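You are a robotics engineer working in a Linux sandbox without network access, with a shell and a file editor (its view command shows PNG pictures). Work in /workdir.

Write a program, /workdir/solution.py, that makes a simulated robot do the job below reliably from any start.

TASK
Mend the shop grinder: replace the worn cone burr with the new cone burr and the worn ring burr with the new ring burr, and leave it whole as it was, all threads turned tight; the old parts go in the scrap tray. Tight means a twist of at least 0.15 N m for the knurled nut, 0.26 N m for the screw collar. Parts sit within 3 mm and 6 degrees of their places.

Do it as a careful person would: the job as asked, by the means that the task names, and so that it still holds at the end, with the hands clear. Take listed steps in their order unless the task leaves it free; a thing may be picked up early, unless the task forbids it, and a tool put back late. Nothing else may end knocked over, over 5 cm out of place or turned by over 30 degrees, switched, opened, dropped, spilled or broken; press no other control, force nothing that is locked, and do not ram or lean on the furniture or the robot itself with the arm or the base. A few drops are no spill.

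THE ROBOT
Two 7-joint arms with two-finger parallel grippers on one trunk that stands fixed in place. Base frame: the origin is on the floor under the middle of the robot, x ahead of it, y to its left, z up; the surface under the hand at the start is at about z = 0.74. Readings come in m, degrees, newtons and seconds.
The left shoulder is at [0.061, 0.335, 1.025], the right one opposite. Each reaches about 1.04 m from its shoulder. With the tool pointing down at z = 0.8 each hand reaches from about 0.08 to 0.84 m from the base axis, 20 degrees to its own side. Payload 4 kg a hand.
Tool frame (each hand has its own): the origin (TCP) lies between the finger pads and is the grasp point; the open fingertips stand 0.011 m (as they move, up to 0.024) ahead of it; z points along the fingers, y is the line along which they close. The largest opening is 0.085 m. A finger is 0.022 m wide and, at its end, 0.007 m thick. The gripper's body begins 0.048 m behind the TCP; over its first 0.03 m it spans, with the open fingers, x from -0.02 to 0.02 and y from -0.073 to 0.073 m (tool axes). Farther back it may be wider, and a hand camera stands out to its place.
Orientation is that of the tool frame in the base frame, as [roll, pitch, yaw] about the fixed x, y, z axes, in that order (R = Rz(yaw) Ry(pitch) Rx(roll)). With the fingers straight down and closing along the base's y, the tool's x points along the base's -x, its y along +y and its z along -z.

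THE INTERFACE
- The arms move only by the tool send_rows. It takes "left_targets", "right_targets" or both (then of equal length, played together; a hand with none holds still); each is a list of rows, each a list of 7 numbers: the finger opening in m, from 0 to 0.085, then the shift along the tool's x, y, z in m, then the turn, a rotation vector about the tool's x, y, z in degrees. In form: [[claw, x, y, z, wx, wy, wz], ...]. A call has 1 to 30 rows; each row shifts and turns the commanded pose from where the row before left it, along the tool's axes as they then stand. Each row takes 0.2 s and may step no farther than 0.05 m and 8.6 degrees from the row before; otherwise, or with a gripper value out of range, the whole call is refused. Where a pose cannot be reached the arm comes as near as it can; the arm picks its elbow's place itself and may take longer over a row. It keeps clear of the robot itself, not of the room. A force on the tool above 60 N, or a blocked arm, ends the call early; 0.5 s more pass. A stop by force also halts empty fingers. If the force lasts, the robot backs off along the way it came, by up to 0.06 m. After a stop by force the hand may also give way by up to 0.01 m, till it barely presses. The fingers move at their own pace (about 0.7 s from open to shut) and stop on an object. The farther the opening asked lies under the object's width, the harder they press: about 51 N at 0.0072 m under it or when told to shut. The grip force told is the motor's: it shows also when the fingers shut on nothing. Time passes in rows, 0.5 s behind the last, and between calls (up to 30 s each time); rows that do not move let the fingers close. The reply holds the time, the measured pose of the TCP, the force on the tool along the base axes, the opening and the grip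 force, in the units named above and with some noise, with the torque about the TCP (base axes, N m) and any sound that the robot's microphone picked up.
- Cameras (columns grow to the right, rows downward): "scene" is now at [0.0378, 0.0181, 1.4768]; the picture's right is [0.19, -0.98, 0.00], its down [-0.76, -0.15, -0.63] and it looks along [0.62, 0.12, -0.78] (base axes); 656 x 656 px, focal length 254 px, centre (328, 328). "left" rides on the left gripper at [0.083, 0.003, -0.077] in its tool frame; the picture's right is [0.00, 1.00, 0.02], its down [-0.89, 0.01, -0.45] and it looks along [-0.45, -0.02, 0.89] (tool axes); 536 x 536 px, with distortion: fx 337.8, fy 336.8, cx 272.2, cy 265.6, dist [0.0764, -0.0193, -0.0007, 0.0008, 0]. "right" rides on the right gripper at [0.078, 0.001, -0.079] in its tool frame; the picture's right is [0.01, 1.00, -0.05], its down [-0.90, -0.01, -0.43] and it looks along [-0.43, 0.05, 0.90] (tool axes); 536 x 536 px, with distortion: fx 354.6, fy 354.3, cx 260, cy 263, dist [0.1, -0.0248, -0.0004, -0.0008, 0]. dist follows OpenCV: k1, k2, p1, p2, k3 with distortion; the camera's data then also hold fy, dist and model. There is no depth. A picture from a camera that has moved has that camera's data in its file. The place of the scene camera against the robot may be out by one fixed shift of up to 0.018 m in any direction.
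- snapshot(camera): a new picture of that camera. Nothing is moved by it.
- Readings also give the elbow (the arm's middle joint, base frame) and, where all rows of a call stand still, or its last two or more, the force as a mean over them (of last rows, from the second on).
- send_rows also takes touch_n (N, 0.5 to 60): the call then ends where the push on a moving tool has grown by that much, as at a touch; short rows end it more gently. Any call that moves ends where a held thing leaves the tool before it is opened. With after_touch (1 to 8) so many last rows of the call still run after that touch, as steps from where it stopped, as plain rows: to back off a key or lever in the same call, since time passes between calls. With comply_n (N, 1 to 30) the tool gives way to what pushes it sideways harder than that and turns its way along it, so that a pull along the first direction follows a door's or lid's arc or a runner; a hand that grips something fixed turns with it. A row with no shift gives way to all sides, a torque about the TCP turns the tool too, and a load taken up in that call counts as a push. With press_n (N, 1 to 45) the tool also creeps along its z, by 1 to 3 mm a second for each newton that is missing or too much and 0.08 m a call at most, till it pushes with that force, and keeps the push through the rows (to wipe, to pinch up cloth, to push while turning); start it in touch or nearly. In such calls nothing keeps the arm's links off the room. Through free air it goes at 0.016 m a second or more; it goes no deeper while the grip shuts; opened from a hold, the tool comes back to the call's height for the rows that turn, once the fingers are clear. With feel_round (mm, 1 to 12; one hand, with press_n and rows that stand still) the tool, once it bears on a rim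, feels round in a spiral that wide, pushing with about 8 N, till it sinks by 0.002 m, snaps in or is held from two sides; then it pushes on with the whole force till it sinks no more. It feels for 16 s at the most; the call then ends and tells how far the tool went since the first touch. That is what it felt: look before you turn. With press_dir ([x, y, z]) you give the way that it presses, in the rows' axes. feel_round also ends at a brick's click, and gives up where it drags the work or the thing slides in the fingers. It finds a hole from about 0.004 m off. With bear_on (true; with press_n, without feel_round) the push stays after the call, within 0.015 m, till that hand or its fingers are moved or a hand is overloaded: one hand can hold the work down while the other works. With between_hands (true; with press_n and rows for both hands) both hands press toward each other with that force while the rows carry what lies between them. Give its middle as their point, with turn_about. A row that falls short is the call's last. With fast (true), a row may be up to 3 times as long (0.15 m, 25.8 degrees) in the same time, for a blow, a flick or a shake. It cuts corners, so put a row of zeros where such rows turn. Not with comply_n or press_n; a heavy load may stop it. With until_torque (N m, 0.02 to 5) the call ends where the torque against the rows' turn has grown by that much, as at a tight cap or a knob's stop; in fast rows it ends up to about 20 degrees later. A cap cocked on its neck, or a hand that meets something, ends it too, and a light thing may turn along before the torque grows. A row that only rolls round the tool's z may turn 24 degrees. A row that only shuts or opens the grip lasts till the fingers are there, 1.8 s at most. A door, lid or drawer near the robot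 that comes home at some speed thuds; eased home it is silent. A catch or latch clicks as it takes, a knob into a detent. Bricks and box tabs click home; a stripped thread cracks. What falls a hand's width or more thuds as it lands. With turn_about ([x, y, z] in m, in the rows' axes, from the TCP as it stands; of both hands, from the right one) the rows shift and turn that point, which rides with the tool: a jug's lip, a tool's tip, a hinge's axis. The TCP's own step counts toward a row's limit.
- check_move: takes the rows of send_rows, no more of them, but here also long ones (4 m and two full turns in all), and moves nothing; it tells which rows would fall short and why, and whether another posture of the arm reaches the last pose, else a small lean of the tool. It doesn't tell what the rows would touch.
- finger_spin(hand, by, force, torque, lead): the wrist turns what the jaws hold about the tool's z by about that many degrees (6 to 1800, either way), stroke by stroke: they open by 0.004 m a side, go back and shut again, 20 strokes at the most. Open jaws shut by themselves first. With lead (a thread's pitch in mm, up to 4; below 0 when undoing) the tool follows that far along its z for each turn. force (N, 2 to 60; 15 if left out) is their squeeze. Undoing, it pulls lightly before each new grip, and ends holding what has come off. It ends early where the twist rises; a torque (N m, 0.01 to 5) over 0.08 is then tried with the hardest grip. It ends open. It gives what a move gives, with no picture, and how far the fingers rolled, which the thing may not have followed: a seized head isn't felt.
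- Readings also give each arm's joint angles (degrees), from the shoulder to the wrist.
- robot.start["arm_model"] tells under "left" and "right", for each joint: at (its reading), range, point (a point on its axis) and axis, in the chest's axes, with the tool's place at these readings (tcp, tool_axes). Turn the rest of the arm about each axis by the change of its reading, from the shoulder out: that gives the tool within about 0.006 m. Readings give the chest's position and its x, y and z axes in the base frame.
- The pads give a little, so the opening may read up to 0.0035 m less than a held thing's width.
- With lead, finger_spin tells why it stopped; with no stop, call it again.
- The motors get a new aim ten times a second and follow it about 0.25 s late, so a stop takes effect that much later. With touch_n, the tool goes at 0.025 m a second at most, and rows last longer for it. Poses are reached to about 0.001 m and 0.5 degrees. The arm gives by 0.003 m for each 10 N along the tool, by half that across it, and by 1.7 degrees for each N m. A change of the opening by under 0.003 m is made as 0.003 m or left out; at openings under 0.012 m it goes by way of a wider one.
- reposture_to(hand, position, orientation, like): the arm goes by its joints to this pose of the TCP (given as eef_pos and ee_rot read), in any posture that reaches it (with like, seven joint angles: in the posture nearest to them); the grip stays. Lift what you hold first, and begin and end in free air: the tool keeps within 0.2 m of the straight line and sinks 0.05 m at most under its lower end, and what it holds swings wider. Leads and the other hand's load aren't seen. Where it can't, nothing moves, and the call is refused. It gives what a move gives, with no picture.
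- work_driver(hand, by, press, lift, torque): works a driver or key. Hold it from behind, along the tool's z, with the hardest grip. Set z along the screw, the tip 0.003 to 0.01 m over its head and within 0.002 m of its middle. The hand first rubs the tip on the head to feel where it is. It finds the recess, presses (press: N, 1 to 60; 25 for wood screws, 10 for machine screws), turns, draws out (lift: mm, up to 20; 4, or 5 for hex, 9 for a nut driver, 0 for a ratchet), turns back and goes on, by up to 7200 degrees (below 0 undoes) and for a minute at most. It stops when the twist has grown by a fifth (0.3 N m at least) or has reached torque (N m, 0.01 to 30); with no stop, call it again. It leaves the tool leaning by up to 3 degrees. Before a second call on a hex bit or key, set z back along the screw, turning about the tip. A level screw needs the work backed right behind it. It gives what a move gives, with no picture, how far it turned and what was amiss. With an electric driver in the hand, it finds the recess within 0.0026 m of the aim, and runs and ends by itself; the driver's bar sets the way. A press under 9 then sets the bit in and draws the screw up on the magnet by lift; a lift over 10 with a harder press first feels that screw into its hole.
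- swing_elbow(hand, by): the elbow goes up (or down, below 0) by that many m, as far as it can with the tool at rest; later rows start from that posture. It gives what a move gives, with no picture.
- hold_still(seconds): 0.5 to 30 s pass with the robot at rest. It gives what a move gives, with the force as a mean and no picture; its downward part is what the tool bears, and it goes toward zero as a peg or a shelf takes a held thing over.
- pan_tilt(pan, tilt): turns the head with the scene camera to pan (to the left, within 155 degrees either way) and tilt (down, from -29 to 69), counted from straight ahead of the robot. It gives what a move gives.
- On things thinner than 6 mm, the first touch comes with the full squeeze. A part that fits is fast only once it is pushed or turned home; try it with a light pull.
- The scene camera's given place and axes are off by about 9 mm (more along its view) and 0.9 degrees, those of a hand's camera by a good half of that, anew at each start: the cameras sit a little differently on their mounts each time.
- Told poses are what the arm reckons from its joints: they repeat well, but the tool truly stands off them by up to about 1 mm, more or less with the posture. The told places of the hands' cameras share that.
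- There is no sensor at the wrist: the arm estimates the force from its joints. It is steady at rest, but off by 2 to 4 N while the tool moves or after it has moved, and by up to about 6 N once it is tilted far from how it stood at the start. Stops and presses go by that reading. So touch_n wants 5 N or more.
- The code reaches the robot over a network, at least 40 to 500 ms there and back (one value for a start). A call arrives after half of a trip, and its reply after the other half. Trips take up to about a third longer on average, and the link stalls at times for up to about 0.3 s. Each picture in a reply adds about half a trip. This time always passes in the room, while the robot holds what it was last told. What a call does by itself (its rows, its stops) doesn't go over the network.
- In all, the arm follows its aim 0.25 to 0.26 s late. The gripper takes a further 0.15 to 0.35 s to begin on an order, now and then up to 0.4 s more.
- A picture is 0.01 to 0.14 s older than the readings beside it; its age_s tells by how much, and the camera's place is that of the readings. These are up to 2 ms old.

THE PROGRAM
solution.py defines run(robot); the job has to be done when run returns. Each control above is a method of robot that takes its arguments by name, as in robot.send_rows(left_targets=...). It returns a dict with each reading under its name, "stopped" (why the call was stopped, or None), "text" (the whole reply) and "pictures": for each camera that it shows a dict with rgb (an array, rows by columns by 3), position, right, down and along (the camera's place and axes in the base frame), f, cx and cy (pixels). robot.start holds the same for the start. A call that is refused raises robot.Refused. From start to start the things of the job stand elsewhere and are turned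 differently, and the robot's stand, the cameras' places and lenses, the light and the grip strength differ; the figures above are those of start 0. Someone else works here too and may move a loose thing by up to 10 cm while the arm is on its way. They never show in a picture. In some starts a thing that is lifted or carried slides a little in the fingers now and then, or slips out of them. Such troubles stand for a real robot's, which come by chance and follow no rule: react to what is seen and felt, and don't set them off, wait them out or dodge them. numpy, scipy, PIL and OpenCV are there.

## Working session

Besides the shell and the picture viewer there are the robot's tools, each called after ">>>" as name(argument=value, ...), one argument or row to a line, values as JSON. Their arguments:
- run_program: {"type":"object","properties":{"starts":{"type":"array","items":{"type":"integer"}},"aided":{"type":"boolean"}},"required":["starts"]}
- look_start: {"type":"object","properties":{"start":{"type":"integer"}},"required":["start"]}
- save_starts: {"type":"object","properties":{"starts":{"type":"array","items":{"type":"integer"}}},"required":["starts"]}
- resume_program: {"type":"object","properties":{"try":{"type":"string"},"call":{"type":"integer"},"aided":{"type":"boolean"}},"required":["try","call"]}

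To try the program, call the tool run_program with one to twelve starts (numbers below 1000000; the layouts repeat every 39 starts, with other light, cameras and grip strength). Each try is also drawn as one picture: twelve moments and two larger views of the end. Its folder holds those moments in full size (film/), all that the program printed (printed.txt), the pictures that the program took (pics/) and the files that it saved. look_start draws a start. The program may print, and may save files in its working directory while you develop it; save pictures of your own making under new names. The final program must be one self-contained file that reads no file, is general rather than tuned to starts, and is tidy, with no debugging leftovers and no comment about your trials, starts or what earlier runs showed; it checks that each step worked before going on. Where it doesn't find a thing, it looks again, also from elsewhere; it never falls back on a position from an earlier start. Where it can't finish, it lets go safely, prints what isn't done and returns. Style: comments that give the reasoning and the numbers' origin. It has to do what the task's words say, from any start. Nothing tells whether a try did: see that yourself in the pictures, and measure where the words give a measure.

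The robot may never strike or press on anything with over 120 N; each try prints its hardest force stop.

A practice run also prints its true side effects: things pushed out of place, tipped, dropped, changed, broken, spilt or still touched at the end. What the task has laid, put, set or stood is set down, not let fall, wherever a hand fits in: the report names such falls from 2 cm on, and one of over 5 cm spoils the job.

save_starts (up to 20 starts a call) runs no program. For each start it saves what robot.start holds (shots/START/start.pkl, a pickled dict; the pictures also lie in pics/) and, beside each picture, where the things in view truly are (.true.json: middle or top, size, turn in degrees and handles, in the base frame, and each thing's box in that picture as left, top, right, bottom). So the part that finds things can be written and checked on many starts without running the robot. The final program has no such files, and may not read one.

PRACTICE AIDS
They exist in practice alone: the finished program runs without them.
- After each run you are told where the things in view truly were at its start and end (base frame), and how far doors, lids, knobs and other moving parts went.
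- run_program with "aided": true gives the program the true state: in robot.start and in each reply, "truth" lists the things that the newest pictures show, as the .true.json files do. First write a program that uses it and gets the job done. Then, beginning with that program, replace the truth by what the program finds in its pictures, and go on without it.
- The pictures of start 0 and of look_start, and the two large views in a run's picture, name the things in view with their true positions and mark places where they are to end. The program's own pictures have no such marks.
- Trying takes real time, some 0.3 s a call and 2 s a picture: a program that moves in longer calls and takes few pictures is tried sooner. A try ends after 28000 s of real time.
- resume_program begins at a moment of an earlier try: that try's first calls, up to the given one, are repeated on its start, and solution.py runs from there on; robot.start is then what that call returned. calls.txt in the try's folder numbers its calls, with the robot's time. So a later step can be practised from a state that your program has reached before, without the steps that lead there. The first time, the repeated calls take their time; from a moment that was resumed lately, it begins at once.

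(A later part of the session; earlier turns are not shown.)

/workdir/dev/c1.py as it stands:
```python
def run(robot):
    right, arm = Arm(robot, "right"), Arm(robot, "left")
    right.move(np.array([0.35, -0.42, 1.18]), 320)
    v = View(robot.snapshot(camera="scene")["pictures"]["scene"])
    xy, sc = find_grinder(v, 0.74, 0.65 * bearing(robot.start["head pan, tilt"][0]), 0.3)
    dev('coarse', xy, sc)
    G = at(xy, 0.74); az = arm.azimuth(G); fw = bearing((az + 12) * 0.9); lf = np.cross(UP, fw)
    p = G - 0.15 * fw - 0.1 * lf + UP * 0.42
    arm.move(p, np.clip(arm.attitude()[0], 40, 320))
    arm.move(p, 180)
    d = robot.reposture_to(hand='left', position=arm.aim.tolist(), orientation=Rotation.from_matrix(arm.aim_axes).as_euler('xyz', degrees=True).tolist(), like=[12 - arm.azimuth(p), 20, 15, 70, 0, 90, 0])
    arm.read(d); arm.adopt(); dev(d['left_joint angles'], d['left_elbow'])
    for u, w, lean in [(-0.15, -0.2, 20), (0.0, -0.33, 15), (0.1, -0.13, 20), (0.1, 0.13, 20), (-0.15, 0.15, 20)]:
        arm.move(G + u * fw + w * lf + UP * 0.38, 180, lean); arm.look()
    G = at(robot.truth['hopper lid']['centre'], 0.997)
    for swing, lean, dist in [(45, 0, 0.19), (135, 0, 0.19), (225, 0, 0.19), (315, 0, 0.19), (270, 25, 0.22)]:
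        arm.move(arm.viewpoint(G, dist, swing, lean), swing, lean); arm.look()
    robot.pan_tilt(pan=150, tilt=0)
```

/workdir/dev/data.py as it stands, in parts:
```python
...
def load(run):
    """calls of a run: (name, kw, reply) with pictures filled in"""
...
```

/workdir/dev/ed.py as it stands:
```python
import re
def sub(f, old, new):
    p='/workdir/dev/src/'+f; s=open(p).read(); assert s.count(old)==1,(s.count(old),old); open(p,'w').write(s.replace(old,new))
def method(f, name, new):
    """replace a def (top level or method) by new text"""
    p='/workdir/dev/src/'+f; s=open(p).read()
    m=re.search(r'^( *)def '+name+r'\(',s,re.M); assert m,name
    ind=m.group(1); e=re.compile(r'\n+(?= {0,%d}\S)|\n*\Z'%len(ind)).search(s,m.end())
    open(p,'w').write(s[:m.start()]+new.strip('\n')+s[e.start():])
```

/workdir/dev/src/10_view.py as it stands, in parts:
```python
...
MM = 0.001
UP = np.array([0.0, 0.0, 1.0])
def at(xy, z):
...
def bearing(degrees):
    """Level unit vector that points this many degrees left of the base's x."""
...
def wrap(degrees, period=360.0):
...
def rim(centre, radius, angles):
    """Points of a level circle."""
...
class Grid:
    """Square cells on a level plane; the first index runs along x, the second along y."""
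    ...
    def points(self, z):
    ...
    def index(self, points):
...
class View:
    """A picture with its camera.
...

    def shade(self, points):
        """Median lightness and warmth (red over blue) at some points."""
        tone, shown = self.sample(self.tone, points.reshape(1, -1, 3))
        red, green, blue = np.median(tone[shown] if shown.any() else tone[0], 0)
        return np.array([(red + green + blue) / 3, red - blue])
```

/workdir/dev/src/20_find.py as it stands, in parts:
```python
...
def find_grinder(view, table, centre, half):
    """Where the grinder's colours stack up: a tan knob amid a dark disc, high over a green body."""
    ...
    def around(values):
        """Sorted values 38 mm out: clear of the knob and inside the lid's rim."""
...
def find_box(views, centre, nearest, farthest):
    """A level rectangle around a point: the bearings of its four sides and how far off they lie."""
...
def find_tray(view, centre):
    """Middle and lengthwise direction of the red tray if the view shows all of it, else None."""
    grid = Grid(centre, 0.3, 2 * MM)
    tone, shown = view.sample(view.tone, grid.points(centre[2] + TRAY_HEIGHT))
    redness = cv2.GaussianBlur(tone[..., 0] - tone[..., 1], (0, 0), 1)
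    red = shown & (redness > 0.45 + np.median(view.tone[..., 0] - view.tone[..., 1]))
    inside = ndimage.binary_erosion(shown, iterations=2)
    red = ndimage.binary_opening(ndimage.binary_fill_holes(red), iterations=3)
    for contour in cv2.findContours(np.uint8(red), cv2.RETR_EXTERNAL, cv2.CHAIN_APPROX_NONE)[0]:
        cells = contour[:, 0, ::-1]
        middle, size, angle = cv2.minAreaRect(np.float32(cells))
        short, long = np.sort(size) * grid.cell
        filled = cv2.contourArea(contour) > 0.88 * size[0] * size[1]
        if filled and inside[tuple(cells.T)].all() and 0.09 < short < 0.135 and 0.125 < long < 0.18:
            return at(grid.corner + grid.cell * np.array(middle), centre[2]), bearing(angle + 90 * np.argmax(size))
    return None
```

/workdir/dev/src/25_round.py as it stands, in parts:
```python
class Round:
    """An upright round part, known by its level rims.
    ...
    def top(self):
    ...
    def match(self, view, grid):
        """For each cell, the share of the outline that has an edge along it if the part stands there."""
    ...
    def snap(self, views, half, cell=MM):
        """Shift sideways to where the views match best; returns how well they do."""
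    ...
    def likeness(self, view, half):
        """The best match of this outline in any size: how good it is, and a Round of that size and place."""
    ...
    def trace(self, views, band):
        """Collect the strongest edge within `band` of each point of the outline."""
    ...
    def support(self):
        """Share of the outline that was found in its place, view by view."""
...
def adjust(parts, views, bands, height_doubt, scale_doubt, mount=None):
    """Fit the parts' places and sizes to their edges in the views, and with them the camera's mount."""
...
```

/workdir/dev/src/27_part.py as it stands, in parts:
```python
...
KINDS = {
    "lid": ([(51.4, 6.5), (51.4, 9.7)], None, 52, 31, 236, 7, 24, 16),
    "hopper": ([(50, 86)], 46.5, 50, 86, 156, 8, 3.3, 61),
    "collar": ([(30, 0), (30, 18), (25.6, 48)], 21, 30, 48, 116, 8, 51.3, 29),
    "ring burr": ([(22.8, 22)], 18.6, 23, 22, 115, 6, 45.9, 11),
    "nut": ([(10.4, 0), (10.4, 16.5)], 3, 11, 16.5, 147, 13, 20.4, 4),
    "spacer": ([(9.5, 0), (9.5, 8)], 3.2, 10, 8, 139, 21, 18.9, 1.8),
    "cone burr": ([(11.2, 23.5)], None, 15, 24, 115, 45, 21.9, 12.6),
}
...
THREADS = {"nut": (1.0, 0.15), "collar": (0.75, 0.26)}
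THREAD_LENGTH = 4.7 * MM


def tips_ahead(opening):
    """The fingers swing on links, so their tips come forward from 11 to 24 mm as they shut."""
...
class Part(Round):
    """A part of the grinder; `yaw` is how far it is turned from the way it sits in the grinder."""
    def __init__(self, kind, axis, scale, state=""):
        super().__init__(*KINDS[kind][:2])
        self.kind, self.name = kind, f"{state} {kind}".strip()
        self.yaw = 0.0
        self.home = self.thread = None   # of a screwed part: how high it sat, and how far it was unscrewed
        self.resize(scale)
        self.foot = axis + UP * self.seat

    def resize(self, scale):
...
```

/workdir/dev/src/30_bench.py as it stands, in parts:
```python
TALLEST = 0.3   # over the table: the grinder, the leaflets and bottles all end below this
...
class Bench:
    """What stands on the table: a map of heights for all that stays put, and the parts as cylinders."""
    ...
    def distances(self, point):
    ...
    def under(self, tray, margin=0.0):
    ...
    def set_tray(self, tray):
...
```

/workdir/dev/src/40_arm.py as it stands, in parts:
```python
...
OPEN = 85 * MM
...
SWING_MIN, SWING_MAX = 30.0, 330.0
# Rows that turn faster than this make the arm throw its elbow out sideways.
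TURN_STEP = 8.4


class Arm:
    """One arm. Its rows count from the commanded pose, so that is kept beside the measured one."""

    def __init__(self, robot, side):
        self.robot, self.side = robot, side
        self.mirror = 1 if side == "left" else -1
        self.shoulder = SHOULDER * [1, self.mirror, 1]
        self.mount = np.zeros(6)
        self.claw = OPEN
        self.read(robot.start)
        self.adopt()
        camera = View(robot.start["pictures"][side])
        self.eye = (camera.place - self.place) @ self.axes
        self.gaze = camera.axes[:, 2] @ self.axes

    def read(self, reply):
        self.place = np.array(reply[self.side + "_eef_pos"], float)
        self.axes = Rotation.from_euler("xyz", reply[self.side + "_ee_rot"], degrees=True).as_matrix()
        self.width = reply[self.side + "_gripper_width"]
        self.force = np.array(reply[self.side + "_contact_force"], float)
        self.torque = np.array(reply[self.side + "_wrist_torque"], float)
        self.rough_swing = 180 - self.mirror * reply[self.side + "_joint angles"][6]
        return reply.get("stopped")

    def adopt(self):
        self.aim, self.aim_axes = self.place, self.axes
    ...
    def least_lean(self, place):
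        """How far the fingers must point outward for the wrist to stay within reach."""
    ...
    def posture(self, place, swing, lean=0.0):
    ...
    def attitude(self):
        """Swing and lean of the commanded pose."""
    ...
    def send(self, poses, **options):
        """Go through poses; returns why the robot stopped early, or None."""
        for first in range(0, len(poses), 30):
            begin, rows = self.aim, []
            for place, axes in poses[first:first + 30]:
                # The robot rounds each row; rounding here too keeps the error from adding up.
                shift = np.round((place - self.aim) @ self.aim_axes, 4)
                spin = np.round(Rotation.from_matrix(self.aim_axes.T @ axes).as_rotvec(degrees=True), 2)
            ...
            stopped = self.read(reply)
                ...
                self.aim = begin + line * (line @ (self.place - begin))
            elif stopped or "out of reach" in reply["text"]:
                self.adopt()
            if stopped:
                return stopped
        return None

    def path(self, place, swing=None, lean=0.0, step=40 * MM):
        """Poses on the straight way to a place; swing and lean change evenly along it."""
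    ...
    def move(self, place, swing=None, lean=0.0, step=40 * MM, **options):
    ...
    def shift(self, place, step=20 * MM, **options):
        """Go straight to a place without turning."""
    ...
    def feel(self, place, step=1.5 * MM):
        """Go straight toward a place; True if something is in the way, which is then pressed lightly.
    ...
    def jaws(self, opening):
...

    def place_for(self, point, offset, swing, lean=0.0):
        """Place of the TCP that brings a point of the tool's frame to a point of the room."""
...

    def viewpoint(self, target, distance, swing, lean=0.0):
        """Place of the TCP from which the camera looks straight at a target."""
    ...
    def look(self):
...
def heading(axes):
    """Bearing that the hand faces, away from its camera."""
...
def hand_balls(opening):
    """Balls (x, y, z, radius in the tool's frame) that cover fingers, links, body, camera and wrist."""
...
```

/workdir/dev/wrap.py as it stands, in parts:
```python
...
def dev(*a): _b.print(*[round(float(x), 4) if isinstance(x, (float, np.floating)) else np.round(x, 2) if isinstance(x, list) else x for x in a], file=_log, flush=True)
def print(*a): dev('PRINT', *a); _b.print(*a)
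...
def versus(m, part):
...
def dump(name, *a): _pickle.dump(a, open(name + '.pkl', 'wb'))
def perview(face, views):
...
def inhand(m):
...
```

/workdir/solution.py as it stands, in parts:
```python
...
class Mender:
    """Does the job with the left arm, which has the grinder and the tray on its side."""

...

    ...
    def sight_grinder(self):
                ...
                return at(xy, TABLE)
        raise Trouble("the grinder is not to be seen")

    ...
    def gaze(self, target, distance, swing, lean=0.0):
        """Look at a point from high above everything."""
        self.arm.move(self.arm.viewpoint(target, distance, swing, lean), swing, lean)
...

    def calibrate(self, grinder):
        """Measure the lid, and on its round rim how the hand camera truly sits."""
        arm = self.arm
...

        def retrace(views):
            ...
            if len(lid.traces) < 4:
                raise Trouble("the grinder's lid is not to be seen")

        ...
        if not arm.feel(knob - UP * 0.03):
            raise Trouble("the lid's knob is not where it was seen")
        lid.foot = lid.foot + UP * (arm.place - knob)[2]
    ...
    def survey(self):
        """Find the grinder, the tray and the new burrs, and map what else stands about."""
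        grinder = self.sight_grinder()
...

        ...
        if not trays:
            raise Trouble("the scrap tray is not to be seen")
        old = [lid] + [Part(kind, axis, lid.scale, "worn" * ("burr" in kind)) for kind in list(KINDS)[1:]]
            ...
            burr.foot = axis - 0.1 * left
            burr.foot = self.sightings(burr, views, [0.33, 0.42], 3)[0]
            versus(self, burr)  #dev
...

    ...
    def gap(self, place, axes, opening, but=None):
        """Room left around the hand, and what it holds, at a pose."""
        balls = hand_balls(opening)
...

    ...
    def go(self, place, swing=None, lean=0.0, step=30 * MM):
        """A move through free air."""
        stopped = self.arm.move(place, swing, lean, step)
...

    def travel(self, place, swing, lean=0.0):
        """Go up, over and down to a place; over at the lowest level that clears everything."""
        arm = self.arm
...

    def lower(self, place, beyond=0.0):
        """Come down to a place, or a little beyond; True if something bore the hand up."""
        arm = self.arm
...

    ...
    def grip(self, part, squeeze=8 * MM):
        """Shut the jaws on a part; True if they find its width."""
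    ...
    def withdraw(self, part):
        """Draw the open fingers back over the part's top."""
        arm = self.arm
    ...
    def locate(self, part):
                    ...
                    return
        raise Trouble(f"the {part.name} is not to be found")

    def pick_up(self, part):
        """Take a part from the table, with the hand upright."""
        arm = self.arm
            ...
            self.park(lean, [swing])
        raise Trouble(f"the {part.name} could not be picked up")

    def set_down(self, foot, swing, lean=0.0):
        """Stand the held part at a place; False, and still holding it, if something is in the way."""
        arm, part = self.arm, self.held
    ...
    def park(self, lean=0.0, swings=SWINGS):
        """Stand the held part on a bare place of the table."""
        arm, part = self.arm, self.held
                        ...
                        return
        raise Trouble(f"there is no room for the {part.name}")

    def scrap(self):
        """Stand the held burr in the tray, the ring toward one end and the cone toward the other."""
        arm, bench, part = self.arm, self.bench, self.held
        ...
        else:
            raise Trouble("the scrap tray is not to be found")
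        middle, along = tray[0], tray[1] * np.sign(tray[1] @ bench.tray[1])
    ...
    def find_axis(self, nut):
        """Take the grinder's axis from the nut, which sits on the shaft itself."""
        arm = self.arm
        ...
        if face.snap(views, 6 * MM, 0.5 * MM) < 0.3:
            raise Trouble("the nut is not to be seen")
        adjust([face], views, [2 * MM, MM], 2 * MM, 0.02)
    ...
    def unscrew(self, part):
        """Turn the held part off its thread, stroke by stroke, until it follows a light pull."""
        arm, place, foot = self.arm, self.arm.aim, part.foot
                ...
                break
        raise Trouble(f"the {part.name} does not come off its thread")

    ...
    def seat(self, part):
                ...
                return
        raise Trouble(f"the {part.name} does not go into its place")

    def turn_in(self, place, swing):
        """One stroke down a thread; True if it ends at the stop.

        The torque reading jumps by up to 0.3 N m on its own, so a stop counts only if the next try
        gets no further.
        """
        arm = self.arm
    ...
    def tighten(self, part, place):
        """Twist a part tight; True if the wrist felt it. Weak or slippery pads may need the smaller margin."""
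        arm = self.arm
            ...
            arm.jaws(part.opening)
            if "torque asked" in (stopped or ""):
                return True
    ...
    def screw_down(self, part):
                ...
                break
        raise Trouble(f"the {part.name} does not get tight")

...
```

```bash
cd /workdir && grep -h "^tray" runs/020_*/log.txt | sed 's/array//g; s/ //g' | awk 'NR%2==1' | head -8; python - <<'E'
import glob,pickle,numpy as np,re
exec(open('dev/src/10_view.py').read())
for r in sorted(glob.glob('runs/020_*')):
    h,bare,axis,mount,sc=pickle.load(open(r+'/bench.pkl','rb'))
    back=[float(l.split()[1]) for l in open(r+'/log.txt') if re.match(r'back [\d.]+$',l)][0]
    g=Grid(axis + [0.02, -0.05, 0], [0.38, 0.48], 4 * MM); p=g.points(0)[bare]-axis
    dz=[float(l.split()[2]) for l in open(r+'/log.txt') if l.startswith('inspect dz')]
    print(r, back, np.percentile(p@bearing(back),[0.2,99.8]).round(2), np.percentile(p@bearing(back+90),[0.2,99.8]).round(2), np.round(dz,1))
E
```

```text
tray(([0.7516,0.3171,0.7367]),([-0.0499,0.9988,0.]))(([0.7487,0.3178,0.7367]),([-0.0499,0.9988,0.]))
tray(([0.756,0.4403,0.738]),([0.1961,0.9806,0.]))(([0.7565,0.4406,0.738]),([0.1961,0.9806,0.]))
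tray(([0.7799,0.1904,0.749]),([0.1414,0.9899,0.]))(([0.7799,0.1894,0.749]),([0.1414,0.9899,0.]))
tray(([0.6918,0.5444,0.7479]),([-0.0454,0.999,0.]))(([0.6927,0.5439,0.7479]),([-0.0434,0.9991,0.]))
tray(([0.7602,0.2734,0.73]),([0.2425,0.9701,0.]))(([0.7601,0.2731,0.73]),([0.2425,0.9701,0.]))
tray(([0.4237,0.6997,0.7354]),([-0.6616,0.7498,0.]))(([0.4232,0.7002,0.7354]),([-0.6644,0.7474,0.]))
tray(([0.5441,0.4531,0.7476]),([-0.083,0.9965,0.]))(([0.5434,0.4537,0.7476]),([-0.083,0.9965,0.]))
runs/020_start1 356.0 [-0.19  0.41] [-0.34  0.33] []
runs/020_start14 355.5 [-0.2   0.41] [-0.36  0.33] [ 0.2  0.2  0.2  0.3 -0.   1.3  0.5  0.3]
runs/020_start25 1.0 [-0.28  0.4 ] [-0.49  0.42] [ 0.5 -0.1 -1.1 -0.2 -0.2  0.4 -0.1 -0.1]
runs/020_start28 346.5 [-0.19  0.43] [-0.56  0.33] [0.1 0.4]
runs/020_start29 12.5 [-0.19  0.39] [-0.51  0.33] [ 0.6  0.3 -0.7  0.1  0.9  1.4  0.1]
runs/020_start31 355.5 [-0.2   0.43] [-0.51  0.33] [1.1 1.1 1.3 0.4 2.5 0.1 1.3 1.  0.5]
runs/020_start34 35.0 [-0.19  0.41] [-0.48  0.33] [ 0.3  0.5 -0.5 -0.2  1.4  0.6  0.1]
runs/020_start38 5.5 [-0.19  0.39] [-0.49  0.33] [1.  0.6 0.8 0.6 1.  0.8 1. ]
```

View /workdir/runs/020_start25/film/07_687s.png

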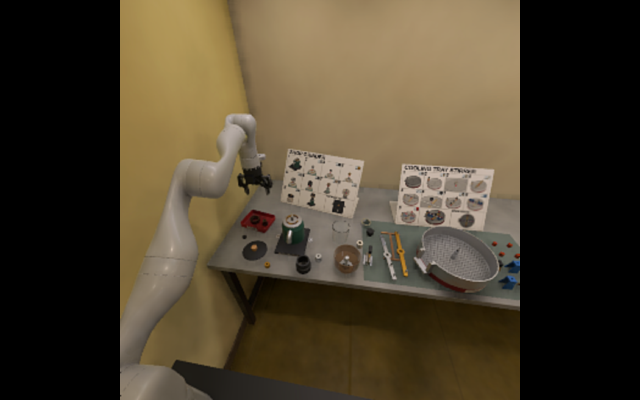

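```bash
cd /workdir && cp -r dev/src dev/src_020 && cat > /tmp/e1.py <<'E'
import sys; sys.path.insert(0,'/workdir/dev')
from ed import *
f='40_arm.py'
sub(f,'''TURN_STEP = 8.4

''','''TURN_STEP = 8.4


class Trouble(Exception):
    """A step has not worked out."""

''')
sub(f,'''        self.claw = OPEN
        self.read(robot.start)''','''        self.claw = OPEN
        # The part in the jaws, its foot in the tool's frame, and its yaw less the hand's heading.
        self.held = self.hold = self.twist = None
        self.read(robot.start)''')
method(f,'read','''
    def read(self, reply):
        """Take over the readings of a reply; returns why the call ended early, or None."""
        self.place = np.array(reply[self.side + "_eef_pos"], float)
        self.axes = Rotation.from_euler("xyz", reply[self.side + "_ee_rot"], degrees=True).as_matrix()
        self.width = reply[self.side + "_gripper_width"]
        self.elbow = np.array(reply[self.side + "_elbow"], float)
        self.rough_swing = 180 - self.mirror * reply[self.side + "_joint angles"][6]
        return reply.get("stopped") or ("out of reach" if "out of reach" in reply["text"] else None)
''')
sub(f,'''            elif stopped or "out of reach" in reply["text"]:
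                self.adopt()
            if stopped:
                return stopped
        return None
''','''            elif stopped:
                self.adopt()
            if self.held and self.width < self.held.width - min(4 * MM, self.held.width / 2):
                raise Trouble(f"the {self.part_with().name} slipped out of the fingers")
            if stopped:
                return stopped
        return None

    def reposture(self, place, swing, like):
        """Go to a pose by the joints, in the posture nearest to the angles given."""
        orientation = Rotation.from_matrix(self.posture(place, swing)).as_euler("xyz", degrees=True)
        self.read(self.robot.reposture_to(hand=self.side, position=place.tolist(),
                                          orientation=orientation.tolist(), like=like))
        self.adopt()

    def elbow_drift(self):
        """How far left the elbow is of where the wrist's roll alone takes it, which is 7 cm for 135 degrees."""
        aside = (self.elbow - self.shoulder) @ bearing(self.azimuth(self.place) + 90)
        return aside - 0.07 * (180 - self.rough_swing) / 135
''')
sub(f,'''    def place_for(self, point''','''    def grip(self, part):
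        """Shut the jaws on a part, 8 mm under its width for their full force; True if they find that width."""
        self.jaws(part.width - 8 * MM)
        dev('grip', part.name, round((self.width - part.width) / MM, 1))  #dev
        if abs(self.width - part.width) > 2 * MM + 0.02 * part.width + 0.1 * MM * max(self.attitude()[1], 0):
            self.jaws(part.opening)
            return False
        self.held, self.twist = part, part.yaw - heading(self.axes)
        # Along the closing line the jaws have centred it; across that it stays as it stood.
        waist = (part.foot + UP * part.waist - self.place) @ self.axes
        waist[1] = part.in_jaws[1]
        self.hold = waist - part.waist * UP @ self.axes
        return True

    def held_foot(self):
        return self.place + self.axes @ self.hold

    def part_with(self):
        """Note where the held part is as it leaves the hand, and return it."""
        part, self.held = self.held, None
        part.foot, part.yaw = self.held_foot(), heading(self.axes) + self.twist
        return part

    def release(self):
        self.part_with()
        self.jaws(self.width + 11 * MM)

    def place_for(self, point''')

f='27_part.py'
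sub(f,'[(51.4, 6.5), (51.4, 9.7)]','[(51.6, 6.5), (51.6, 9.7)]')
sub(f,'THREAD_LENGTH = 4.7 * MM\n','LONGEST_THREAD = 8 * MM   # the stud stands 10 mm over the spacer, and its end is chamfered\n')
sub(f,'''        self.home = self.thread = None   # of a screwed part: how high it sat, and how far it was unscrewed
''','''        self.home = None     # height of its foot in the grinder, as measured before it was taken off
        self.thread = 0.0    # how far it had to be unscrewed
''')

f='10_view.py'
s=open('/workdir/dev/src/'+f).read(); i=s.index('\n    def shade'); open('/workdir/dev/src/'+f,'w').write(s[:i])

f='30_bench.py'
method(f,'spots','''
    def spots(self, part, shoulder):
        """Bare places for a part, the best first: near the grinder, with room for the hand around.

        An upright hand gets 0.69 m from the shoulder; nearer than 0.38 m the elbow starts to wander.
        """
        bare = self.bare & ~self.under(self.tray)
        slack = [ndimage.distance_transform_edt(bare, self.grid.cell) - part.radius - 0.02,
                 self.room[..., int(0.1 / self.grid.cell)] - 0.09,
                 2 * (0.685 - self.distances(shoulder)), (self.distances(shoulder) - 0.38) / 4]
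        for other in self.parts:
            if other is not part:
                between = self.distances(other.foot) - part.radius - other.radius
                slack += [between - 0.03, (between - 0.025 - 0.6 * max(part.height, other.height)) / 3]
        score = 20 * np.minimum(np.min(slack, 0), 0) - self.distances(self.axis)
        for _ in range(30):
            xy, _ = self.grid.best(score)
            score[self.distances(xy) < 0.02] = -np.inf
            yield at(xy, self.axis[2])
''')
E
python /tmp/e1.py
cat > dev/src/50_job.py <<'E'


TABLE = 0.74                          # about, by the task; the true height follows from a touch
SWINGS = np.arange(45.0, 316, 15)
MARGIN = 15 * MM                      # kept to everything while travelling
ATTEMPTS = 5                          # at each step


class Mender:
    """Does the job with the left arm, which has the grinder and the tray on its side."""

    def __init__(self, robot):
        self.robot = robot
        self.arm = Arm(robot, "left")
        self.axis = None                    # where the grinder's axis meets the table
        self.back = None                    # bearing from the grinder's front to its back
        self.stroke = SWINGS[[0, -1]]       # the swings between which the hand can turn over the grinder
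        self.bench = None
        self.to_do = ["all of it"]

    # ---- Finding one's way about ----

    def sight_grinder(self):
        """Rough place of the grinder, from the head, with the right arm put out of the way."""
        Arm(self.robot, "right").move(np.array([0.35, -0.42, 1.18]), 320)
        pan, tilt = self.robot.start["head pan, tilt"]
        for aside in (0, -20, 20):
            if aside:
                self.arm.move(np.array([0.3, 0.4, 1.2]), 40)
                self.robot.pan_tilt(pan=pan + aside, tilt=tilt)
            view = View(self.robot.snapshot(camera="scene")["pictures"]["scene"])
            xy, score = find_grinder(view, TABLE, 0.65 * bearing(pan + aside), 0.3)
            dev('coarse', xy, score)  #dev
            if score > 0.33:
                return at(xy, TABLE)
        raise Trouble("the grinder is not to be seen")

    def ready_arm(self):
        """Bring the hand out over the table with the elbow upright, where it is clear of the wall."""
        arm = self.arm
        azimuth = arm.azimuth(self.axis) - 12
        place = at(arm.shoulder + 0.48 * bearing(azimuth), TABLE + 0.42)
        upright = [12 - azimuth, 20, 15, 70, 0, 90, 0]
        if self.bench:
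            self.travel(place, 180)
        try:
            arm.reposture(place, 180, upright)
        except self.robot.Refused:
            arm.move(place, np.clip(arm.attitude()[0], 40, 320))
            arm.reposture(place, 180, upright)
        dev('ready', arm.elbow_drift())  #dev

    def gaze(self, target, distance, swing, lean=0.0):
        """Look at a point from high above everything."""
        self.arm.move(self.arm.viewpoint(target, distance, swing, lean), swing, lean)
        return self.arm.look()

    def calibrate(self):
        """Measure the lid, and on its round rim how the hand camera truly sits."""
        arm = self.arm
        views = [self.gaze(self.axis + UP * 0.25, 0.27, 180, 20)]
        lid = Part("lid", self.axis, 1.04)
        lid.foot = lid.likeness(views[0], 0.08)[1].foot
        views += [self.gaze(lid.top, 0.19, swing) for swing in (135, 45, 225, 315)]

        def retrace(views):
            # Until the mount is known, each view shows the rim at a place and size of its own.
            lid.traces = []
            for view in views:
                score, guess = lid.likeness(view, 0.035)
                dev('retrace', score, guess.scale)  #dev
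                if score > 0.55:
                    guess.trace([view], 2 * MM)
                    lid.traces += guess.traces
            if len(lid.traces) < 4:
                raise Trouble("the grinder's lid is not to be seen")

        retrace(views)
        adjust([lid], views, [0, 2 * MM], 0.02, 0.05, arm.mount)
        dev('lid', lid.foot, lid.scale, arm.mount, lid.support())  #dev
        # Pictures taken around one axis hardly tell height from size; a touch on the knob does.
        knob = lid.foot + UP * (lid.height + tips_ahead(0))
        arm.claw = 0.0
        arm.move(knob + UP * 0.035, 225)
        if not arm.feel(knob - UP * 0.03):
            raise Trouble("the lid's knob is not where it was seen")
        lid.foot = lid.foot + UP * (arm.place - knob)[2]
        arm.move(knob + UP * 0.035)
        arm.claw = OPEN
        views += [self.gaze(lid.top + 0.05 * bearing(arm.azimuth(knob) + side), 0.22, 180) for side in (-60, 60)]
        retrace(views)
        adjust([lid], views, [0, 2 * MM, 1.5 * MM], 0.3 * MM, 0.1, arm.mount)
        lid.resize(lid.scale)
        dev('lid', lid.foot, lid.scale, arm.mount, lid.support()); versus(self, lid)  #dev
        return lid, views

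    def survey(self):
        """Find the grinder, the tray and the new burrs, and map what else stands about."""
        self.axis = self.sight_grinder()
        self.ready_arm()
        lid, views = self.calibrate()
        axis = self.axis = lid.foot - UP * lid.seat
        sides, _ = find_box(views, axis + UP * 8 * MM, 0.05, 0.115)
        back = bearing(min(sides, key=lambda side: abs(wrap(side - self.arm.azimuth(axis)))))
        left = np.cross(UP, back)
        for ahead, aside in [(-0.15, -0.2), (0, -0.33), (0.1, -0.13), (0.1, 0.13), (-0.15, 0.15)]:
            self.arm.move(axis + ahead * back + aside * left + UP * 0.38, 180, 20)
            views.append(self.arm.look())
        dev('back', sides)  #dev
        sides, _ = find_box(views, axis + UP * 8 * MM, 0.05, 0.115)
        self.back = max(sides, key=lambda side: bearing(side) @ back)
        dev('back', self.back)  #dev

        trays = [tray for tray in (find_tray(view, axis + 0.1 * back + 0.1 * left) for view in views) if tray]
        if not trays:
            raise Trouble("the scrap tray is not to be seen")
        old = [lid] + [Part(kind, axis, lid.scale, "worn" * ("burr" in kind)) for kind in list(KINDS)[1:]]
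        new = [Part(kind, axis, lid.scale, "new") for kind in KINDS if "burr" in kind]
        for burr in new:
            burr.foot = self.sightings(burr, views, Grid(axis - 0.1 * left, [0.33, 0.42], 1.5 * MM), 3, new)[0]
            versus(self, burr)  #dev
        self.bench = Bench(views, axis, bearing(self.back), trays[-1], old + new)
        dump('bench', self.bench.heights, self.bench.bare, axis, self.arm.mount, lid.scale)  #dev
        return old, new

    def sightings(self, part, views, grid, agree, parts):
        """Places where `agree` views show a part's outline and no other part is known, the likeliest first."""
        guess = Round(*KINDS[part.kind][:2], grid.centre, part.scale)
        score = np.sort([ndimage.maximum_filter(guess.match(view, grid), 3) for view in views], 0)[-agree:].mean(0)
        for middle, radius in [(self.axis, 0.06)] + [(other.foot, 0.015) for other in parts if other is not part]:
            score[grid.distances(middle) < radius] = 0
        places, enough = [], max(0.8 * score.max(), 0.45)
        while score.max() > enough and len(places) < 4:
            xy, best = grid.best(score)
            dev('sighting', part.name, xy, best)  #dev
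            score[grid.distances(xy) < 0.02] = 0
            places.append(at(xy, grid.centre[2]))
        return places

    def overlook(self, target):
        """Look down at a place from above everything, with the hand kept off the walls and the shoulder."""
        arm = self.arm
        for wall in (bearing(self.back), bearing(self.back + 90)):
            target = target - wall * max((target - self.axis) @ wall - 0.15, 0)
        far = np.clip(np.linalg.norm((target - arm.shoulder)[:2]), 0.3, 0.8)
        target = at(arm.shoulder + far * bearing(arm.azimuth(target)), self.axis[2])
        # The camera looks back from beyond the hand; the less the hand leans, the farther out it can stay.
        lean = min(100 * (far - 0.3), 20)
        arm.claw = OPEN
        self.travel(arm.viewpoint(target, 0.49, 180, lean), 180, lean)
        return arm.look()

    def sight_tray(self):
        middle, along = self.bench.tray
        for aside in (0, 0.1, -0.1):
            tray = find_tray(self.overlook(middle + aside * bearing(self.back)), middle)
            dev('tray', tray, self.bench.tray)  #dev
            if tray:
                return self.bench.set_tray((tray[0], tray[1] * np.sign(tray[1] @ along)))
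        raise Trouble("the scrap tray is not to be found")

    def inspect(self, part, foot):
        """Look closely from two sides at a place; True if the part stands there, which is then measured."""
        arm = self.arm
        for height in np.arange(max(part.height + 0.065, 0.09), TALLEST, 0.02):
            lean = arm.least_lean(foot + UP * height)
            place = arm.place_for(foot, UP * height, 180, lean)
            (low, high), room = self.free_swings(place, 12 * MM, lean)
            if room >= 12 * MM:
                break
        middle = np.clip(180, low + 45, high - 45)
        arm.claw, views = OPEN, []
        for swing in sorted((middle - 45, middle + 45), key=lambda swing: abs(swing - arm.attitude()[0])):
            self.travel(place, swing, lean)
            views.append(arm.look())
        # It may stand on the mat, the tray's floor or the grinder's plate.
        guesses = [Round(*KINDS[part.kind][:2], foot + UP * raised * MM, part.scale) for raised in range(-2, 16, 2)]
        scores = [guess.snap(views, 15 * MM, 0.75 * MM) for guess in guesses]
        dev('inspect', part.name, height, scores)  #dev
        if max(scores) < 0.45:
            return False
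        seen = guesses[np.argmax(scores)]
        adjust([seen], views, [1.5 * MM, MM], 2 * MM, 0.002)
        dev('inspect dz', (seen.foot[2] - foot[2]) / MM, seen.support())  #dev
        if part.kind == "cone burr":
            # Its slot is 9.7 by 6.9 mm; on the shaft the long sides face the grinder's front and back.
            sides, offsets = find_box(views, seen.top, 2.8 * MM, 6.5 * MM)
            spans = offsets[:2] + offsets[2:]
            dev('slot', spans, sides[np.argmin(spans)])  #dev
            if np.abs(np.sort(spans) / part.scale - [6.9 * MM, 9.7 * MM]).max() > 1.3 * MM:
                return False
            part.yaw = sides[np.argmin(spans)] - self.back
        # The height as seen and as expected are both good to about a millimetre.
        raised = seen.foot[2] - foot[2]
        part.foot = seen.foot - UP * raised / 2 * (abs(raised) < 2.8 * MM)
        versus(self, part)  #dev
        return True

    def locate(self, part):
        """Make sure of where a part stands on the table: it may have fallen, or someone may have moved it."""
        last = at(part.foot, self.axis[2])
        if np.linalg.norm(last - self.axis) > 0.06 and self.inspect(part, last):
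            return
        for number, half in enumerate((0.13, 0.13, 0.25, 0.4)):
            views = [self.overlook(last + 0.45 * half * bearing(side + 60 * number)) for side in (0, 120, 240)]
            for place in self.sightings(part, views, Grid(last, half, 1.5 * MM), 2, self.bench.parts):
                if self.inspect(part, place):
                    return
        raise Trouble(f"the {part.name} is not to be found")

    # ---- Moving among the things on the table ----

    def gap(self, place, axes, opening, but=None):
        """Room left around the hand, and what it holds, at a pose."""
        arm, balls = self.arm, hand_balls(opening)
        if arm.held:
            edge = rim(arm.hold, arm.held.radius, np.arange(16) * np.pi / 8)
            balls = np.vstack([balls, np.column_stack([edge, np.zeros(16)])])
        balls[:, :3] = place + balls[:, :3] @ axes.T
        return self.bench.gap(balls, but or arm.held)

    def best_swing(self, point, offset, opening, swings=SWINGS, lean=0.0, but=None):
        """The swing with least lean and most room; among equals, the one nearest mid-range."""
        def merit(swing):
            place = self.arm.place_for(point, offset, swing, lean)
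            room = self.gap(place, self.arm.posture(place, swing, lean), opening, but)
            return min(room, 0.025) - self.arm.least_lean(place) * 5 * MM - abs(swing - 180) * 1e-5
        return max(swings, key=merit)

    def free_swings(self, place, room, lean=0.0):
        """The widest range of swings, a quarter turn at least, that leaves the open hand that much room
        at a place or as much as there is; and the room that it leaves."""
        gaps = np.array([self.gap(place, self.arm.posture(place, swing, lean), OPEN) for swing in SWINGS])
        room = min(room, ndimage.minimum_filter1d(gaps, 7)[3:-3].max())
        runs, _ = ndimage.label(gaps >= room)
        return SWINGS[runs == np.argmax(np.bincount(runs)[1:]) + 1][[0, -1]], room

    def go(self, place, swing=None, lean=0.0, step=30 * MM):
        """A move through free air."""
        stopped = self.arm.move(place, swing, lean, step)
        if stopped:
            raise Trouble(f"the arm was stopped ({stopped})")

    def travel(self, place, swing, lean=0.0):
        """Go up, over and down to a place; over at the lowest level that clears everything."""
        arm = self.arm
        way = [(arm.aim, arm.aim_axes)] + arm.path(place, swing, lean, 10 * MM)
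        level = max(arm.aim[2], place[2])
        claw, opening = arm.claw, max(arm.claw, arm.width)
        while min(self.gap(at(mark, level), axes, opening) for mark, axes in way) < MARGIN:
            level += 10 * MM
            if level > self.axis[2] + TALLEST + 0.12:
                break
        dev('travel', place, swing, lean, 'level', round(level - self.axis[2], 3))  #dev
        if level > arm.aim[2] + MM:
            # Jaws that are to open wait until they are clear.
            arm.claw = min(claw, arm.width)
            self.go(at(arm.aim, level), *arm.attitude())
            arm.claw = claw
        self.go(at(place, level), swing, lean)
        if level > place[2] + MM:
            self.go(place, swing, lean)

    def lower(self, place, beyond=0.0):
        """Come down to a place, or a little beyond; True if something bore the hand up."""
        arm = self.arm
        way = (place - arm.aim) / np.linalg.norm(place - arm.aim)
        # The joints stick by up to a millimetre; what they lag is made up for on the last stretch.
        for short in (16 * MM, 8 * MM):
            if way @ (place - arm.aim) > short + MM:
                if arm.feel(place - way * short, 5 * MM):
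                    return True
                axes = arm.aim_axes
                arm.adopt()
                arm.send([(place - way * (short - 2 * MM), axes)])
        return arm.feel(place + way * beyond)

    def withdraw(self, part):
        """Draw the open fingers back over the part's top."""
        arm = self.arm
        self.go(arm.aim - arm.aim_axes[:, 2] * (part.height - part.waist + 0.03), *arm.attitude(), 10 * MM)

    # ---- Work on the table ----

    def pick_up(self, part):
        """Take a part from the table, with the hand upright."""
        arm = self.arm
        for _ in range(ATTEMPTS):
            self.locate(part)
            waist = part.foot + UP * part.waist
            swings = SWINGS
            if part.kind in ("lid", "hopper"):
                swings = [swing for swing in SWINGS if abs(wrap(
                    swing + arm.azimuth(waist) - arm.azimuth(self.axis) - part.yaw - 180)) < 135]
            lean = arm.least_lean(waist + UP * 0.03)
            if lean:
                swings = [180]
            swing = self.best_swing(waist, part.in_jaws, part.opening, swings, lean, part)
            place = arm.place_for(waist, part.in_jaws, swing, lean)
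            dev('pick', part.name, swing, lean, self.gap(place, arm.posture(place, swing, lean), part.opening, part))  #dev
            arm.claw = part.opening
            self.travel(place - arm.posture(place, swing, lean)[:, 2] * (part.height - part.waist + 0.04), swing, lean)
            self.lower(place)
            if arm.place[2] - place[2] > 3 * MM or not arm.grip(part):
                self.withdraw(part)
                continue
            self.go(arm.aim + UP * 0.02, swing, lean, 10 * MM)
            if not lean:
                return
            # Out here only a leaning hand gets at it, so it is first brought nearer.
            self.park(lean, [swing])
        raise Trouble(f"the {part.name} could not be picked up")

    def set_down(self, foot, swing, lean=0.0):
        """Stand the held part at a place; False, and still holding it, if something is in the way."""
        arm, part = self.arm, self.arm.held
        place = arm.place_for(foot, arm.hold, swing, lean)
        self.travel(place + UP * 0.1, swing, lean)
        self.go(place + UP * 0.05, swing, lean, 10 * MM)
        borne = self.lower(place, 12 * MM)
        dev('set', part.name, borne, (arm.place - place) / MM)  #dev
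        if not borne or arm.place[2] - place[2] > 7 * MM:
            self.go(arm.aim + UP * 0.03, swing, lean)
            return False
        arm.release()
        self.withdraw(part)
        versus(self, part)  #dev
        return True

    def park(self, lean=0.0, swings=SWINGS):
        """Stand the held part on a bare place of the table."""
        arm, part = self.arm, self.arm.held
        for wanted in (12 * MM, 0):
            for spot in self.bench.spots(part, arm.shoulder):
                swing = self.best_swing(spot, arm.hold, part.opening, swings, lean)
                place = arm.place_for(spot, arm.hold, swing, lean)
                if self.gap(place, arm.posture(place, swing, lean), part.opening) > wanted:
                    if self.set_down(spot, swing, lean):
                        return
        raise Trouble(f"there is no room for the {part.name}")

    def scrap(self):
        """Stand the held burr in the tray, the ring toward one end and the cone toward the other."""
        arm, bench, part = self.arm, self.bench, self.arm.held
        middle, along = bench.tray
        # The tray is 140 by 100 mm inside, and its floor 3 mm thick.
        spot = at(middle + along * (0.022 if part.kind == "ring burr" else -0.037), self.axis[2] + 3 * MM)
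        if not self.set_down(spot, self.best_swing(spot, arm.hold, part.width + 11 * MM)):
            self.park()
        self.sight_tray()
        if not bench.under(bench.tray, -part.radius)[bench.grid.index(part.foot)]:
            raise Trouble(f"the {part.name} is not in the tray")

    # ---- Work on the grinder ----

    def find_axis(self, nut):
        """Take the grinder's axis from the nut, which sits on the shaft itself."""
        arm = self.arm
        place = nut.top + UP * 0.045
        (low, high), _ = self.free_swings(place, 5 * MM)
        arm.claw, views = OPEN, []
        for swing in np.linspace(high, low, 4):
            self.travel(place, swing)
            views.append(arm.look())
        face = Round(KINDS["nut"][0][1:], KINDS["nut"][1], nut.foot, nut.scale)
        score = face.snap(views, 6 * MM, 0.5 * MM)
        if score < 0.3:
            raise Trouble("the nut is not to be seen")
        adjust([face], views, [2 * MM, MM], 2 * MM, 0.02)
        dev('axis', score, (face.foot - nut.foot) / MM, face.scale, face.support()); perview(face, views)  #dev
        self.axis[:2] = face.foot[:2]
        self.stroke, _ = self.free_swings(nut.top + UP * 0.035, 5 * MM)
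        dev('stroke', self.stroke)  #dev

    def on_grinder(self, part):
        """Whether a part sits on the grinder; if so, it is measured.

        The hopper would tip under a finger, so it is looked at. The others are told from the round
        parts below them by resting the half-shut fingers on their top, which repeats to 0.2 mm.
        """
        arm = self.arm
        foot = at(self.axis, part.home or self.axis[2] + part.seat)
        if np.linalg.norm((part.foot - foot)[:2]) > 0.05:
            return False
        if part.kind == "hopper":
            return self.inspect(part, foot)
        arm.claw = max(part.width - 11 * MM, 14 * MM)
        place = foot + UP * (part.height + tips_ahead(arm.claw))
        self.travel(place + UP * (part.entry + 0.02), np.mean(self.stroke))
        touched = self.lower(place, 4 * MM)
        dev('top', part.name, touched, (arm.place - place) / MM)  #dev
        if touched:
            part.foot = foot + UP * (arm.place - place)[2]
        self.go(arm.aim + UP * 0.025)
        return touched

    def sits_home(self, part):
        """Whether a part sits as low as it did at first; one turn of a thread is 0.75 mm or more."""
        slack = 0.4 * MM if part.kind in THREADS else 2.5 * MM if part.kind == "hopper" else 1.5 * MM
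        return (self.on_grinder(part) and part.foot[2] < part.home + slack
                and np.linalg.norm((part.foot - self.axis)[:2]) < 2.5 * MM)

    def unscrew(self, part):
        """Turn the held part off its thread, stroke by stroke, until it follows a light pull."""
        arm, place, foot = self.arm, self.arm.aim, part.foot
        low, high = self.stroke
        lead = THREADS[part.kind][0] * MM * (high - low) / 360
        for run in np.arange(lead, 1.5 * LONGEST_THREAD, lead):
            rise = UP * min(run, LONGEST_THREAD)
            arm.move(place + rise, high)
            before = arm.place
            arm.shift(place + rise + UP * 5 * MM, 2.5 * MM)
            dev('pull', (arm.place - before)[2] / MM)  #dev
            if (arm.place - before)[2] > 2 * MM:
                part.thread = part.thread or foot[2] + rise[2] - lead / 2 - part.home
                return
            arm.shift(place + rise)
            arm.release()
            arm.move(place + rise, low)
            part.foot = foot + rise
            if not arm.grip(part):
                break
        raise Trouble(f"the {part.name} does not come off its thread")

    def take_off(self, part):
        """Lift a part off the grinder; False if the jaws do not find it."""
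        arm = self.arm
        part.home = part.home or part.foot[2]
        waist = part.foot + UP * part.waist
        swing = self.stroke[0] if part.kind in THREADS else self.best_swing(waist, part.in_jaws, part.opening, but=part)
        place = arm.place_for(waist, part.in_jaws, swing)
        arm.claw = part.opening
        self.travel(place + UP * (max(part.height, part.entry) - part.waist + 0.03), swing)
        self.lower(place)
        # Fingers that are a little too deep shut on the wider part below.
        for higher in (0, 1.5 * MM, 3 * MM):
            if higher:
                arm.shift(arm.aim + UP * 1.5 * MM)
            if arm.grip(part):
                break
        else:
            self.withdraw(part)
            return False
        if part.kind in THREADS:
            self.unscrew(part)
        arm.shift(arm.aim + UP * 6 * MM, 1.5 * MM)
        self.go(arm.aim + UP * (part.entry + 0.015), step=5 * MM)
        return True

    def line_up(self, foot, swing):
        """Bring the held part down to just over a place.

        The joints stick and slip by up to a millimetre, so each step makes up for half of the miss.
        """
        arm = self.arm
        place = arm.place_for(foot, arm.hold, swing)
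        self.go(place + UP * 10 * MM, swing, step=5 * MM)
        for short in (7, 5.5, 4.5, 4, 3.5, 3, 2.5):
            miss = at(foot - arm.held_foot(), 0)
            if short < 5 and np.linalg.norm(miss) < 0.35 * MM:
                break
            arm.shift(at(arm.aim + miss / 2, place[2] + short * MM))
        dev('lined', short, (arm.held_foot() - foot) / MM)  #dev

    def seat(self, part):
        """Lower the held part into its place, or onto its thread, feeling about if it lands on an edge."""
        arm = self.arm
        foot, entry = at(self.axis, part.home + part.thread), at(self.axis, part.home + part.entry)
        swing = self.stroke[1] if part.kind in THREADS else 180
        if part.kind in ("lid", "hopper", "cone burr"):
            # These go back turned as they were; the cone's slot fits both ways round.
            for _ in range(3):
                swing = -arm.twist - arm.azimuth(arm.place_for(foot, arm.hold, swing))
                swing = np.clip(180 + wrap(swing - 180, 180 if part.kind == "cone burr" else 360), SWING_MIN, SWING_MAX)
        self.travel(arm.place_for(at(foot, max(entry[2], self.axis[2] + 0.175) + 0.02), arm.hold, swing), swing)
        inhand(self)  #dev
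        for number, aside in enumerate(SEARCH):
            twist = (0, 4, -4)[number % 3] if part.kind == "cone burr" else 0
            self.line_up(entry + at(arm.axes[:, :2] @ aside, 0), swing + twist)
            arm.feel(arm.aim + UP * (foot[2] - arm.held_foot()[2] - 6 * MM))
            dev('seat', part.name, aside / MM, (arm.held_foot() - foot) / MM)  #dev
            if arm.held_foot()[2] - foot[2] < max((entry - foot)[2] / 2, 2 * MM) * (part.entry < 0.03) + 6 * MM * (part.entry > 0.03):
                return
        raise Trouble(f"the {part.name} does not go into its place")

    def turn_in(self, place, swing):
        """One stroke down a thread; True if it ends at the stop.

        The torque reading jumps by up to 0.3 N m on its own, so a stop counts only if the next try
        gets no further.
        """
        arm = self.arm
        reached = np.inf
        while arm.move(place, swing, until_torque=0.28):
            if arm.attitude()[0] > reached - 8:
                return True
            reached = arm.attitude()[0]
        return False

    def tighten(self, part, place):
        """Twist a part tight; True if the wrist felt it. Weak or slippery pads may need the smaller margin."""
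        arm = self.arm
        pitch, tight = THREADS[part.kind]
        for margin in (0.2, 0.1):
            arm.move(place, np.mean(self.stroke) + 40)
            stopped = arm.read(self.robot.finger_spin(hand="left", by=80, force=40, torque=tight + margin, lead=pitch))
            arm.adopt()
            arm.jaws(part.opening)
            if "torque asked" in (stopped or ""):
                return True
        return False

    def screw_down(self, part):
        """Run the held part down its thread and, once it sits as low as before, tighten it."""
        arm = self.arm
        low, high = self.stroke
        lead = THREADS[part.kind][0] * MM / 360
        # The hand keeps 1 mm (3 N) ahead of the part, so that the thread catches.
        begin, run, stops = at(self.axis, arm.place[2] - MM), 0.0, 0
        while run < part.thread + 4 * MM and stops < 3:
            place = begin - UP * min(run + lead * (high - low), part.thread - MM)
            at_stop = self.turn_in(place, low)
            run, stops = run + lead * (high - arm.attitude()[0]), stops + at_stop
            arm.release()
            dev('turned', part.name, round(run / MM, 2), 'of', round(part.thread / MM, 2), at_stop)  #dev
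            if at_stop or run > part.thread + 1.5 * MM:
                self.withdraw(part)
                home = self.sits_home(part)
                place = arm.place_for(part.foot + UP * part.waist, part.in_jaws, 180)
                arm.jaws(part.opening)
                self.lower(place)
                if home and self.tighten(part, place):
                    return
            arm.move(place, high)
            if not arm.grip(part):
                break
        raise Trouble(f"the {part.name} does not get tight")

    def put_on(self):
        """Fit the held part to the grinder."""
        part = self.arm.held
        self.seat(part)
        if part.kind in THREADS:
            self.screw_down(part)
        else:
            self.arm.release()
        self.withdraw(part)
        if not self.sits_home(part):
            raise Trouble(f"the {part.name} does not sit right")
        versus(self, part)  #dev

    # ---- The job ----

    def stand_back(self):
        """After a mishap: get the hand empty and clear."""
        arm = self.arm
        if arm.held and arm.feel(arm.aim + UP * 10 * MM):
            arm.release()
        self.go(arm.aim + UP * 0.04, *arm.attitude(), 5 * MM)
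        if arm.held:
            self.park()

    def carry(self, part, deliver):
        """Fetch a part from wherever it is and deliver it; after a mishap, begin anew."""
        for attempt in range(ATTEMPTS):
            try:
                if attempt:
                    self.stand_back()
                dev('carry', part.name, attempt, 'elbow', self.arm.elbow_drift())  #dev
                if not -0.06 < self.arm.elbow_drift() < 0.025:
                    self.ready_arm()
                if not (self.on_grinder(part) and self.take_off(part)):
                    self.pick_up(part)
                return deliver()
            except Trouble as trouble:
                print(f"Beginning this step anew, as {trouble}.")
        raise Trouble(f"the {part.name} gave trouble {ATTEMPTS} times")

    def mend(self):
        old, new = self.survey()
        fresh = {part.kind: part for part in old + new}
        self.to_do = [f"take off the {part.name}" for part in old]
        self.to_do += [f"fit the {fresh[part.kind].name}" for part in reversed(old)]
        for part in old:
            if part.kind == "collar":
                self.find_axis(fresh["nut"])
            if fresh[part.kind] is part:
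                self.carry(part, self.park)
            else:
                self.sight_tray()
                self.carry(part, self.scrap)
            self.to_do.pop(0)
        for part in reversed(old):
            fresh[part.kind].home = part.home
            self.carry(fresh[part.kind], self.put_on)
            self.to_do.pop(0)

    def leave(self):
        """Put down what the hand may still hold, and raise it clear of everything."""
        arm = self.arm
        try:
            self.stand_back()
        except Trouble:
            if arm.held:
                arm.part_with()
                arm.feel(at(arm.aim, self.axis[2]), 5 * MM)
                arm.jaws(arm.width + 11 * MM)
        arm.move(at(arm.aim, TABLE + 0.42), *arm.attitude())


def run(robot):
    mender = Mender(robot)
    try:
        mender.mend()
    except (Trouble, robot.Refused) as trouble:
        print(f"Stopped, as {trouble}. Not done: {', '.join(mender.to_do)}.")
    mender.leave()
E
```

```text
(no output)
```

```bash
cd /workdir && wc -l dev/src/* && ls dev/src_020 && tail -22 dev/src/50_job.py && grep -n "distances\|SEARCH\|LONGEST" dev/src/*.py | cut -c1-150 && grep -n "def " dev/src/40_arm.py | tr -s ' ' | cut -c1-60 | tr '\n' ' '
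```

```text
  131 dev/src/10_view.py
   59 dev/src/20_find.py
  116 dev/src/25_round.py
   46 dev/src/27_part.py
  130 dev/src/30_bench.py
  201 dev/src/40_arm.py
  617 dev/src/50_job.py
 1300 total
10_view.py
20_find.py
25_round.py
27_part.py
30_bench.py
40_arm.py
50_job.py
            self.to_do.pop(0)

    def leave(self):
        """Put down what the hand may still hold, and raise it clear of everything."""
        arm = self.arm
        try:
            self.stand_back()
        except Trouble:
            if arm.held:
                arm.part_with()
                arm.feel(at(arm.aim, self.axis[2]), 5 * MM)
                arm.jaws(arm.width + 11 * MM)
        arm.move(at(arm.aim, TABLE + 0.42), *arm.attitude())


def run(robot):
    mender = Mender(robot)
    try:
        mender.mend()
    except (Trouble, robot.Refused) as trouble:
        print(f"Stopped, as {trouble}. Not done: {', '.join(mender.to_do)}.")
    mender.leave()
dev/src/27_part.py:18:LONGEST_THREAD = 8 * MM   # the stud stands 10 mm over the spacer, and its end is chamfered
dev/src/30_bench.py:76:            self.heights[self.distances(part.foot) < part.radius + 0.014] = 0
dev/src/30_bench.py:81:        self.heights[self.distances(axis) < 0.058] = 0.125
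dev/src/30_bench.py:82:        self.heights[self.distances(axis) < 0.008] = 0.172
dev/src/30_bench.py:88:    def distances(self, point):
dev/src/30_bench.py:121:                 2 * (0.685 - self.distances(shoulder)), (self.distances(shoulder) - 0.38) / 4]
dev/src/30_bench.py:124:                between = self.distances(other.foot) - part.radius - other.radius
dev/src/30_bench.py:126:        score = 20 * np.minimum(np.min(slack, 0), 0) - self.distances(self.axis)
dev/src/30_bench.py:129:            score[self.distances(xy) < 0.02] = -np.inf
dev/src/50_job.py:131:            score[grid.distances(middle) < radius] = 0
dev/src/50_job.py:136:            score[grid.distances(xy) < 0.02] = 0
dev/src/50_job.py:408:        for run in np.arange(lead, 1.5 * LONGEST_THREAD, lead):
dev/src/50_job.py:409:            rise = UP * min(run, LONGEST_THREAD)
dev/src/50_job.py:477:        for number, aside in enumerate(SEARCH):
21: def __init__(self, robot, side): 35: def read(self, reply): 44: def adopt(self): 47: def azimuth(self, place): 50: def least_lean(self, place): 57: def posture(self, place, swing, lean=0.0): 61: def attitude(self): 67: def send(self, poses, **options): 90: def reposture(self, place, swing, like): 97: def elbow_drift(self): 102: def path(self, place, swing=None, lean=0.0, step=40 * M 119: def move(self, place, swing=None, lean=0.0, step=40 * M 122: def shift(self, place, step=20 * MM, **options): 127: def feel(self, place, step=1.5 * MM): 141: def jaws(self, opening): 145: def grip(self, part): 159: def held_foot(self): 162: def part_with(self): 168: def release(self): 172: def place_for(self, point, offset, swing, lean=0.0): 179: def viewpoint(self, target, distance, swing, lean=0.0): 183: def look(self): 190:def heading(axes): 195:def hand_balls(opening): 
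```

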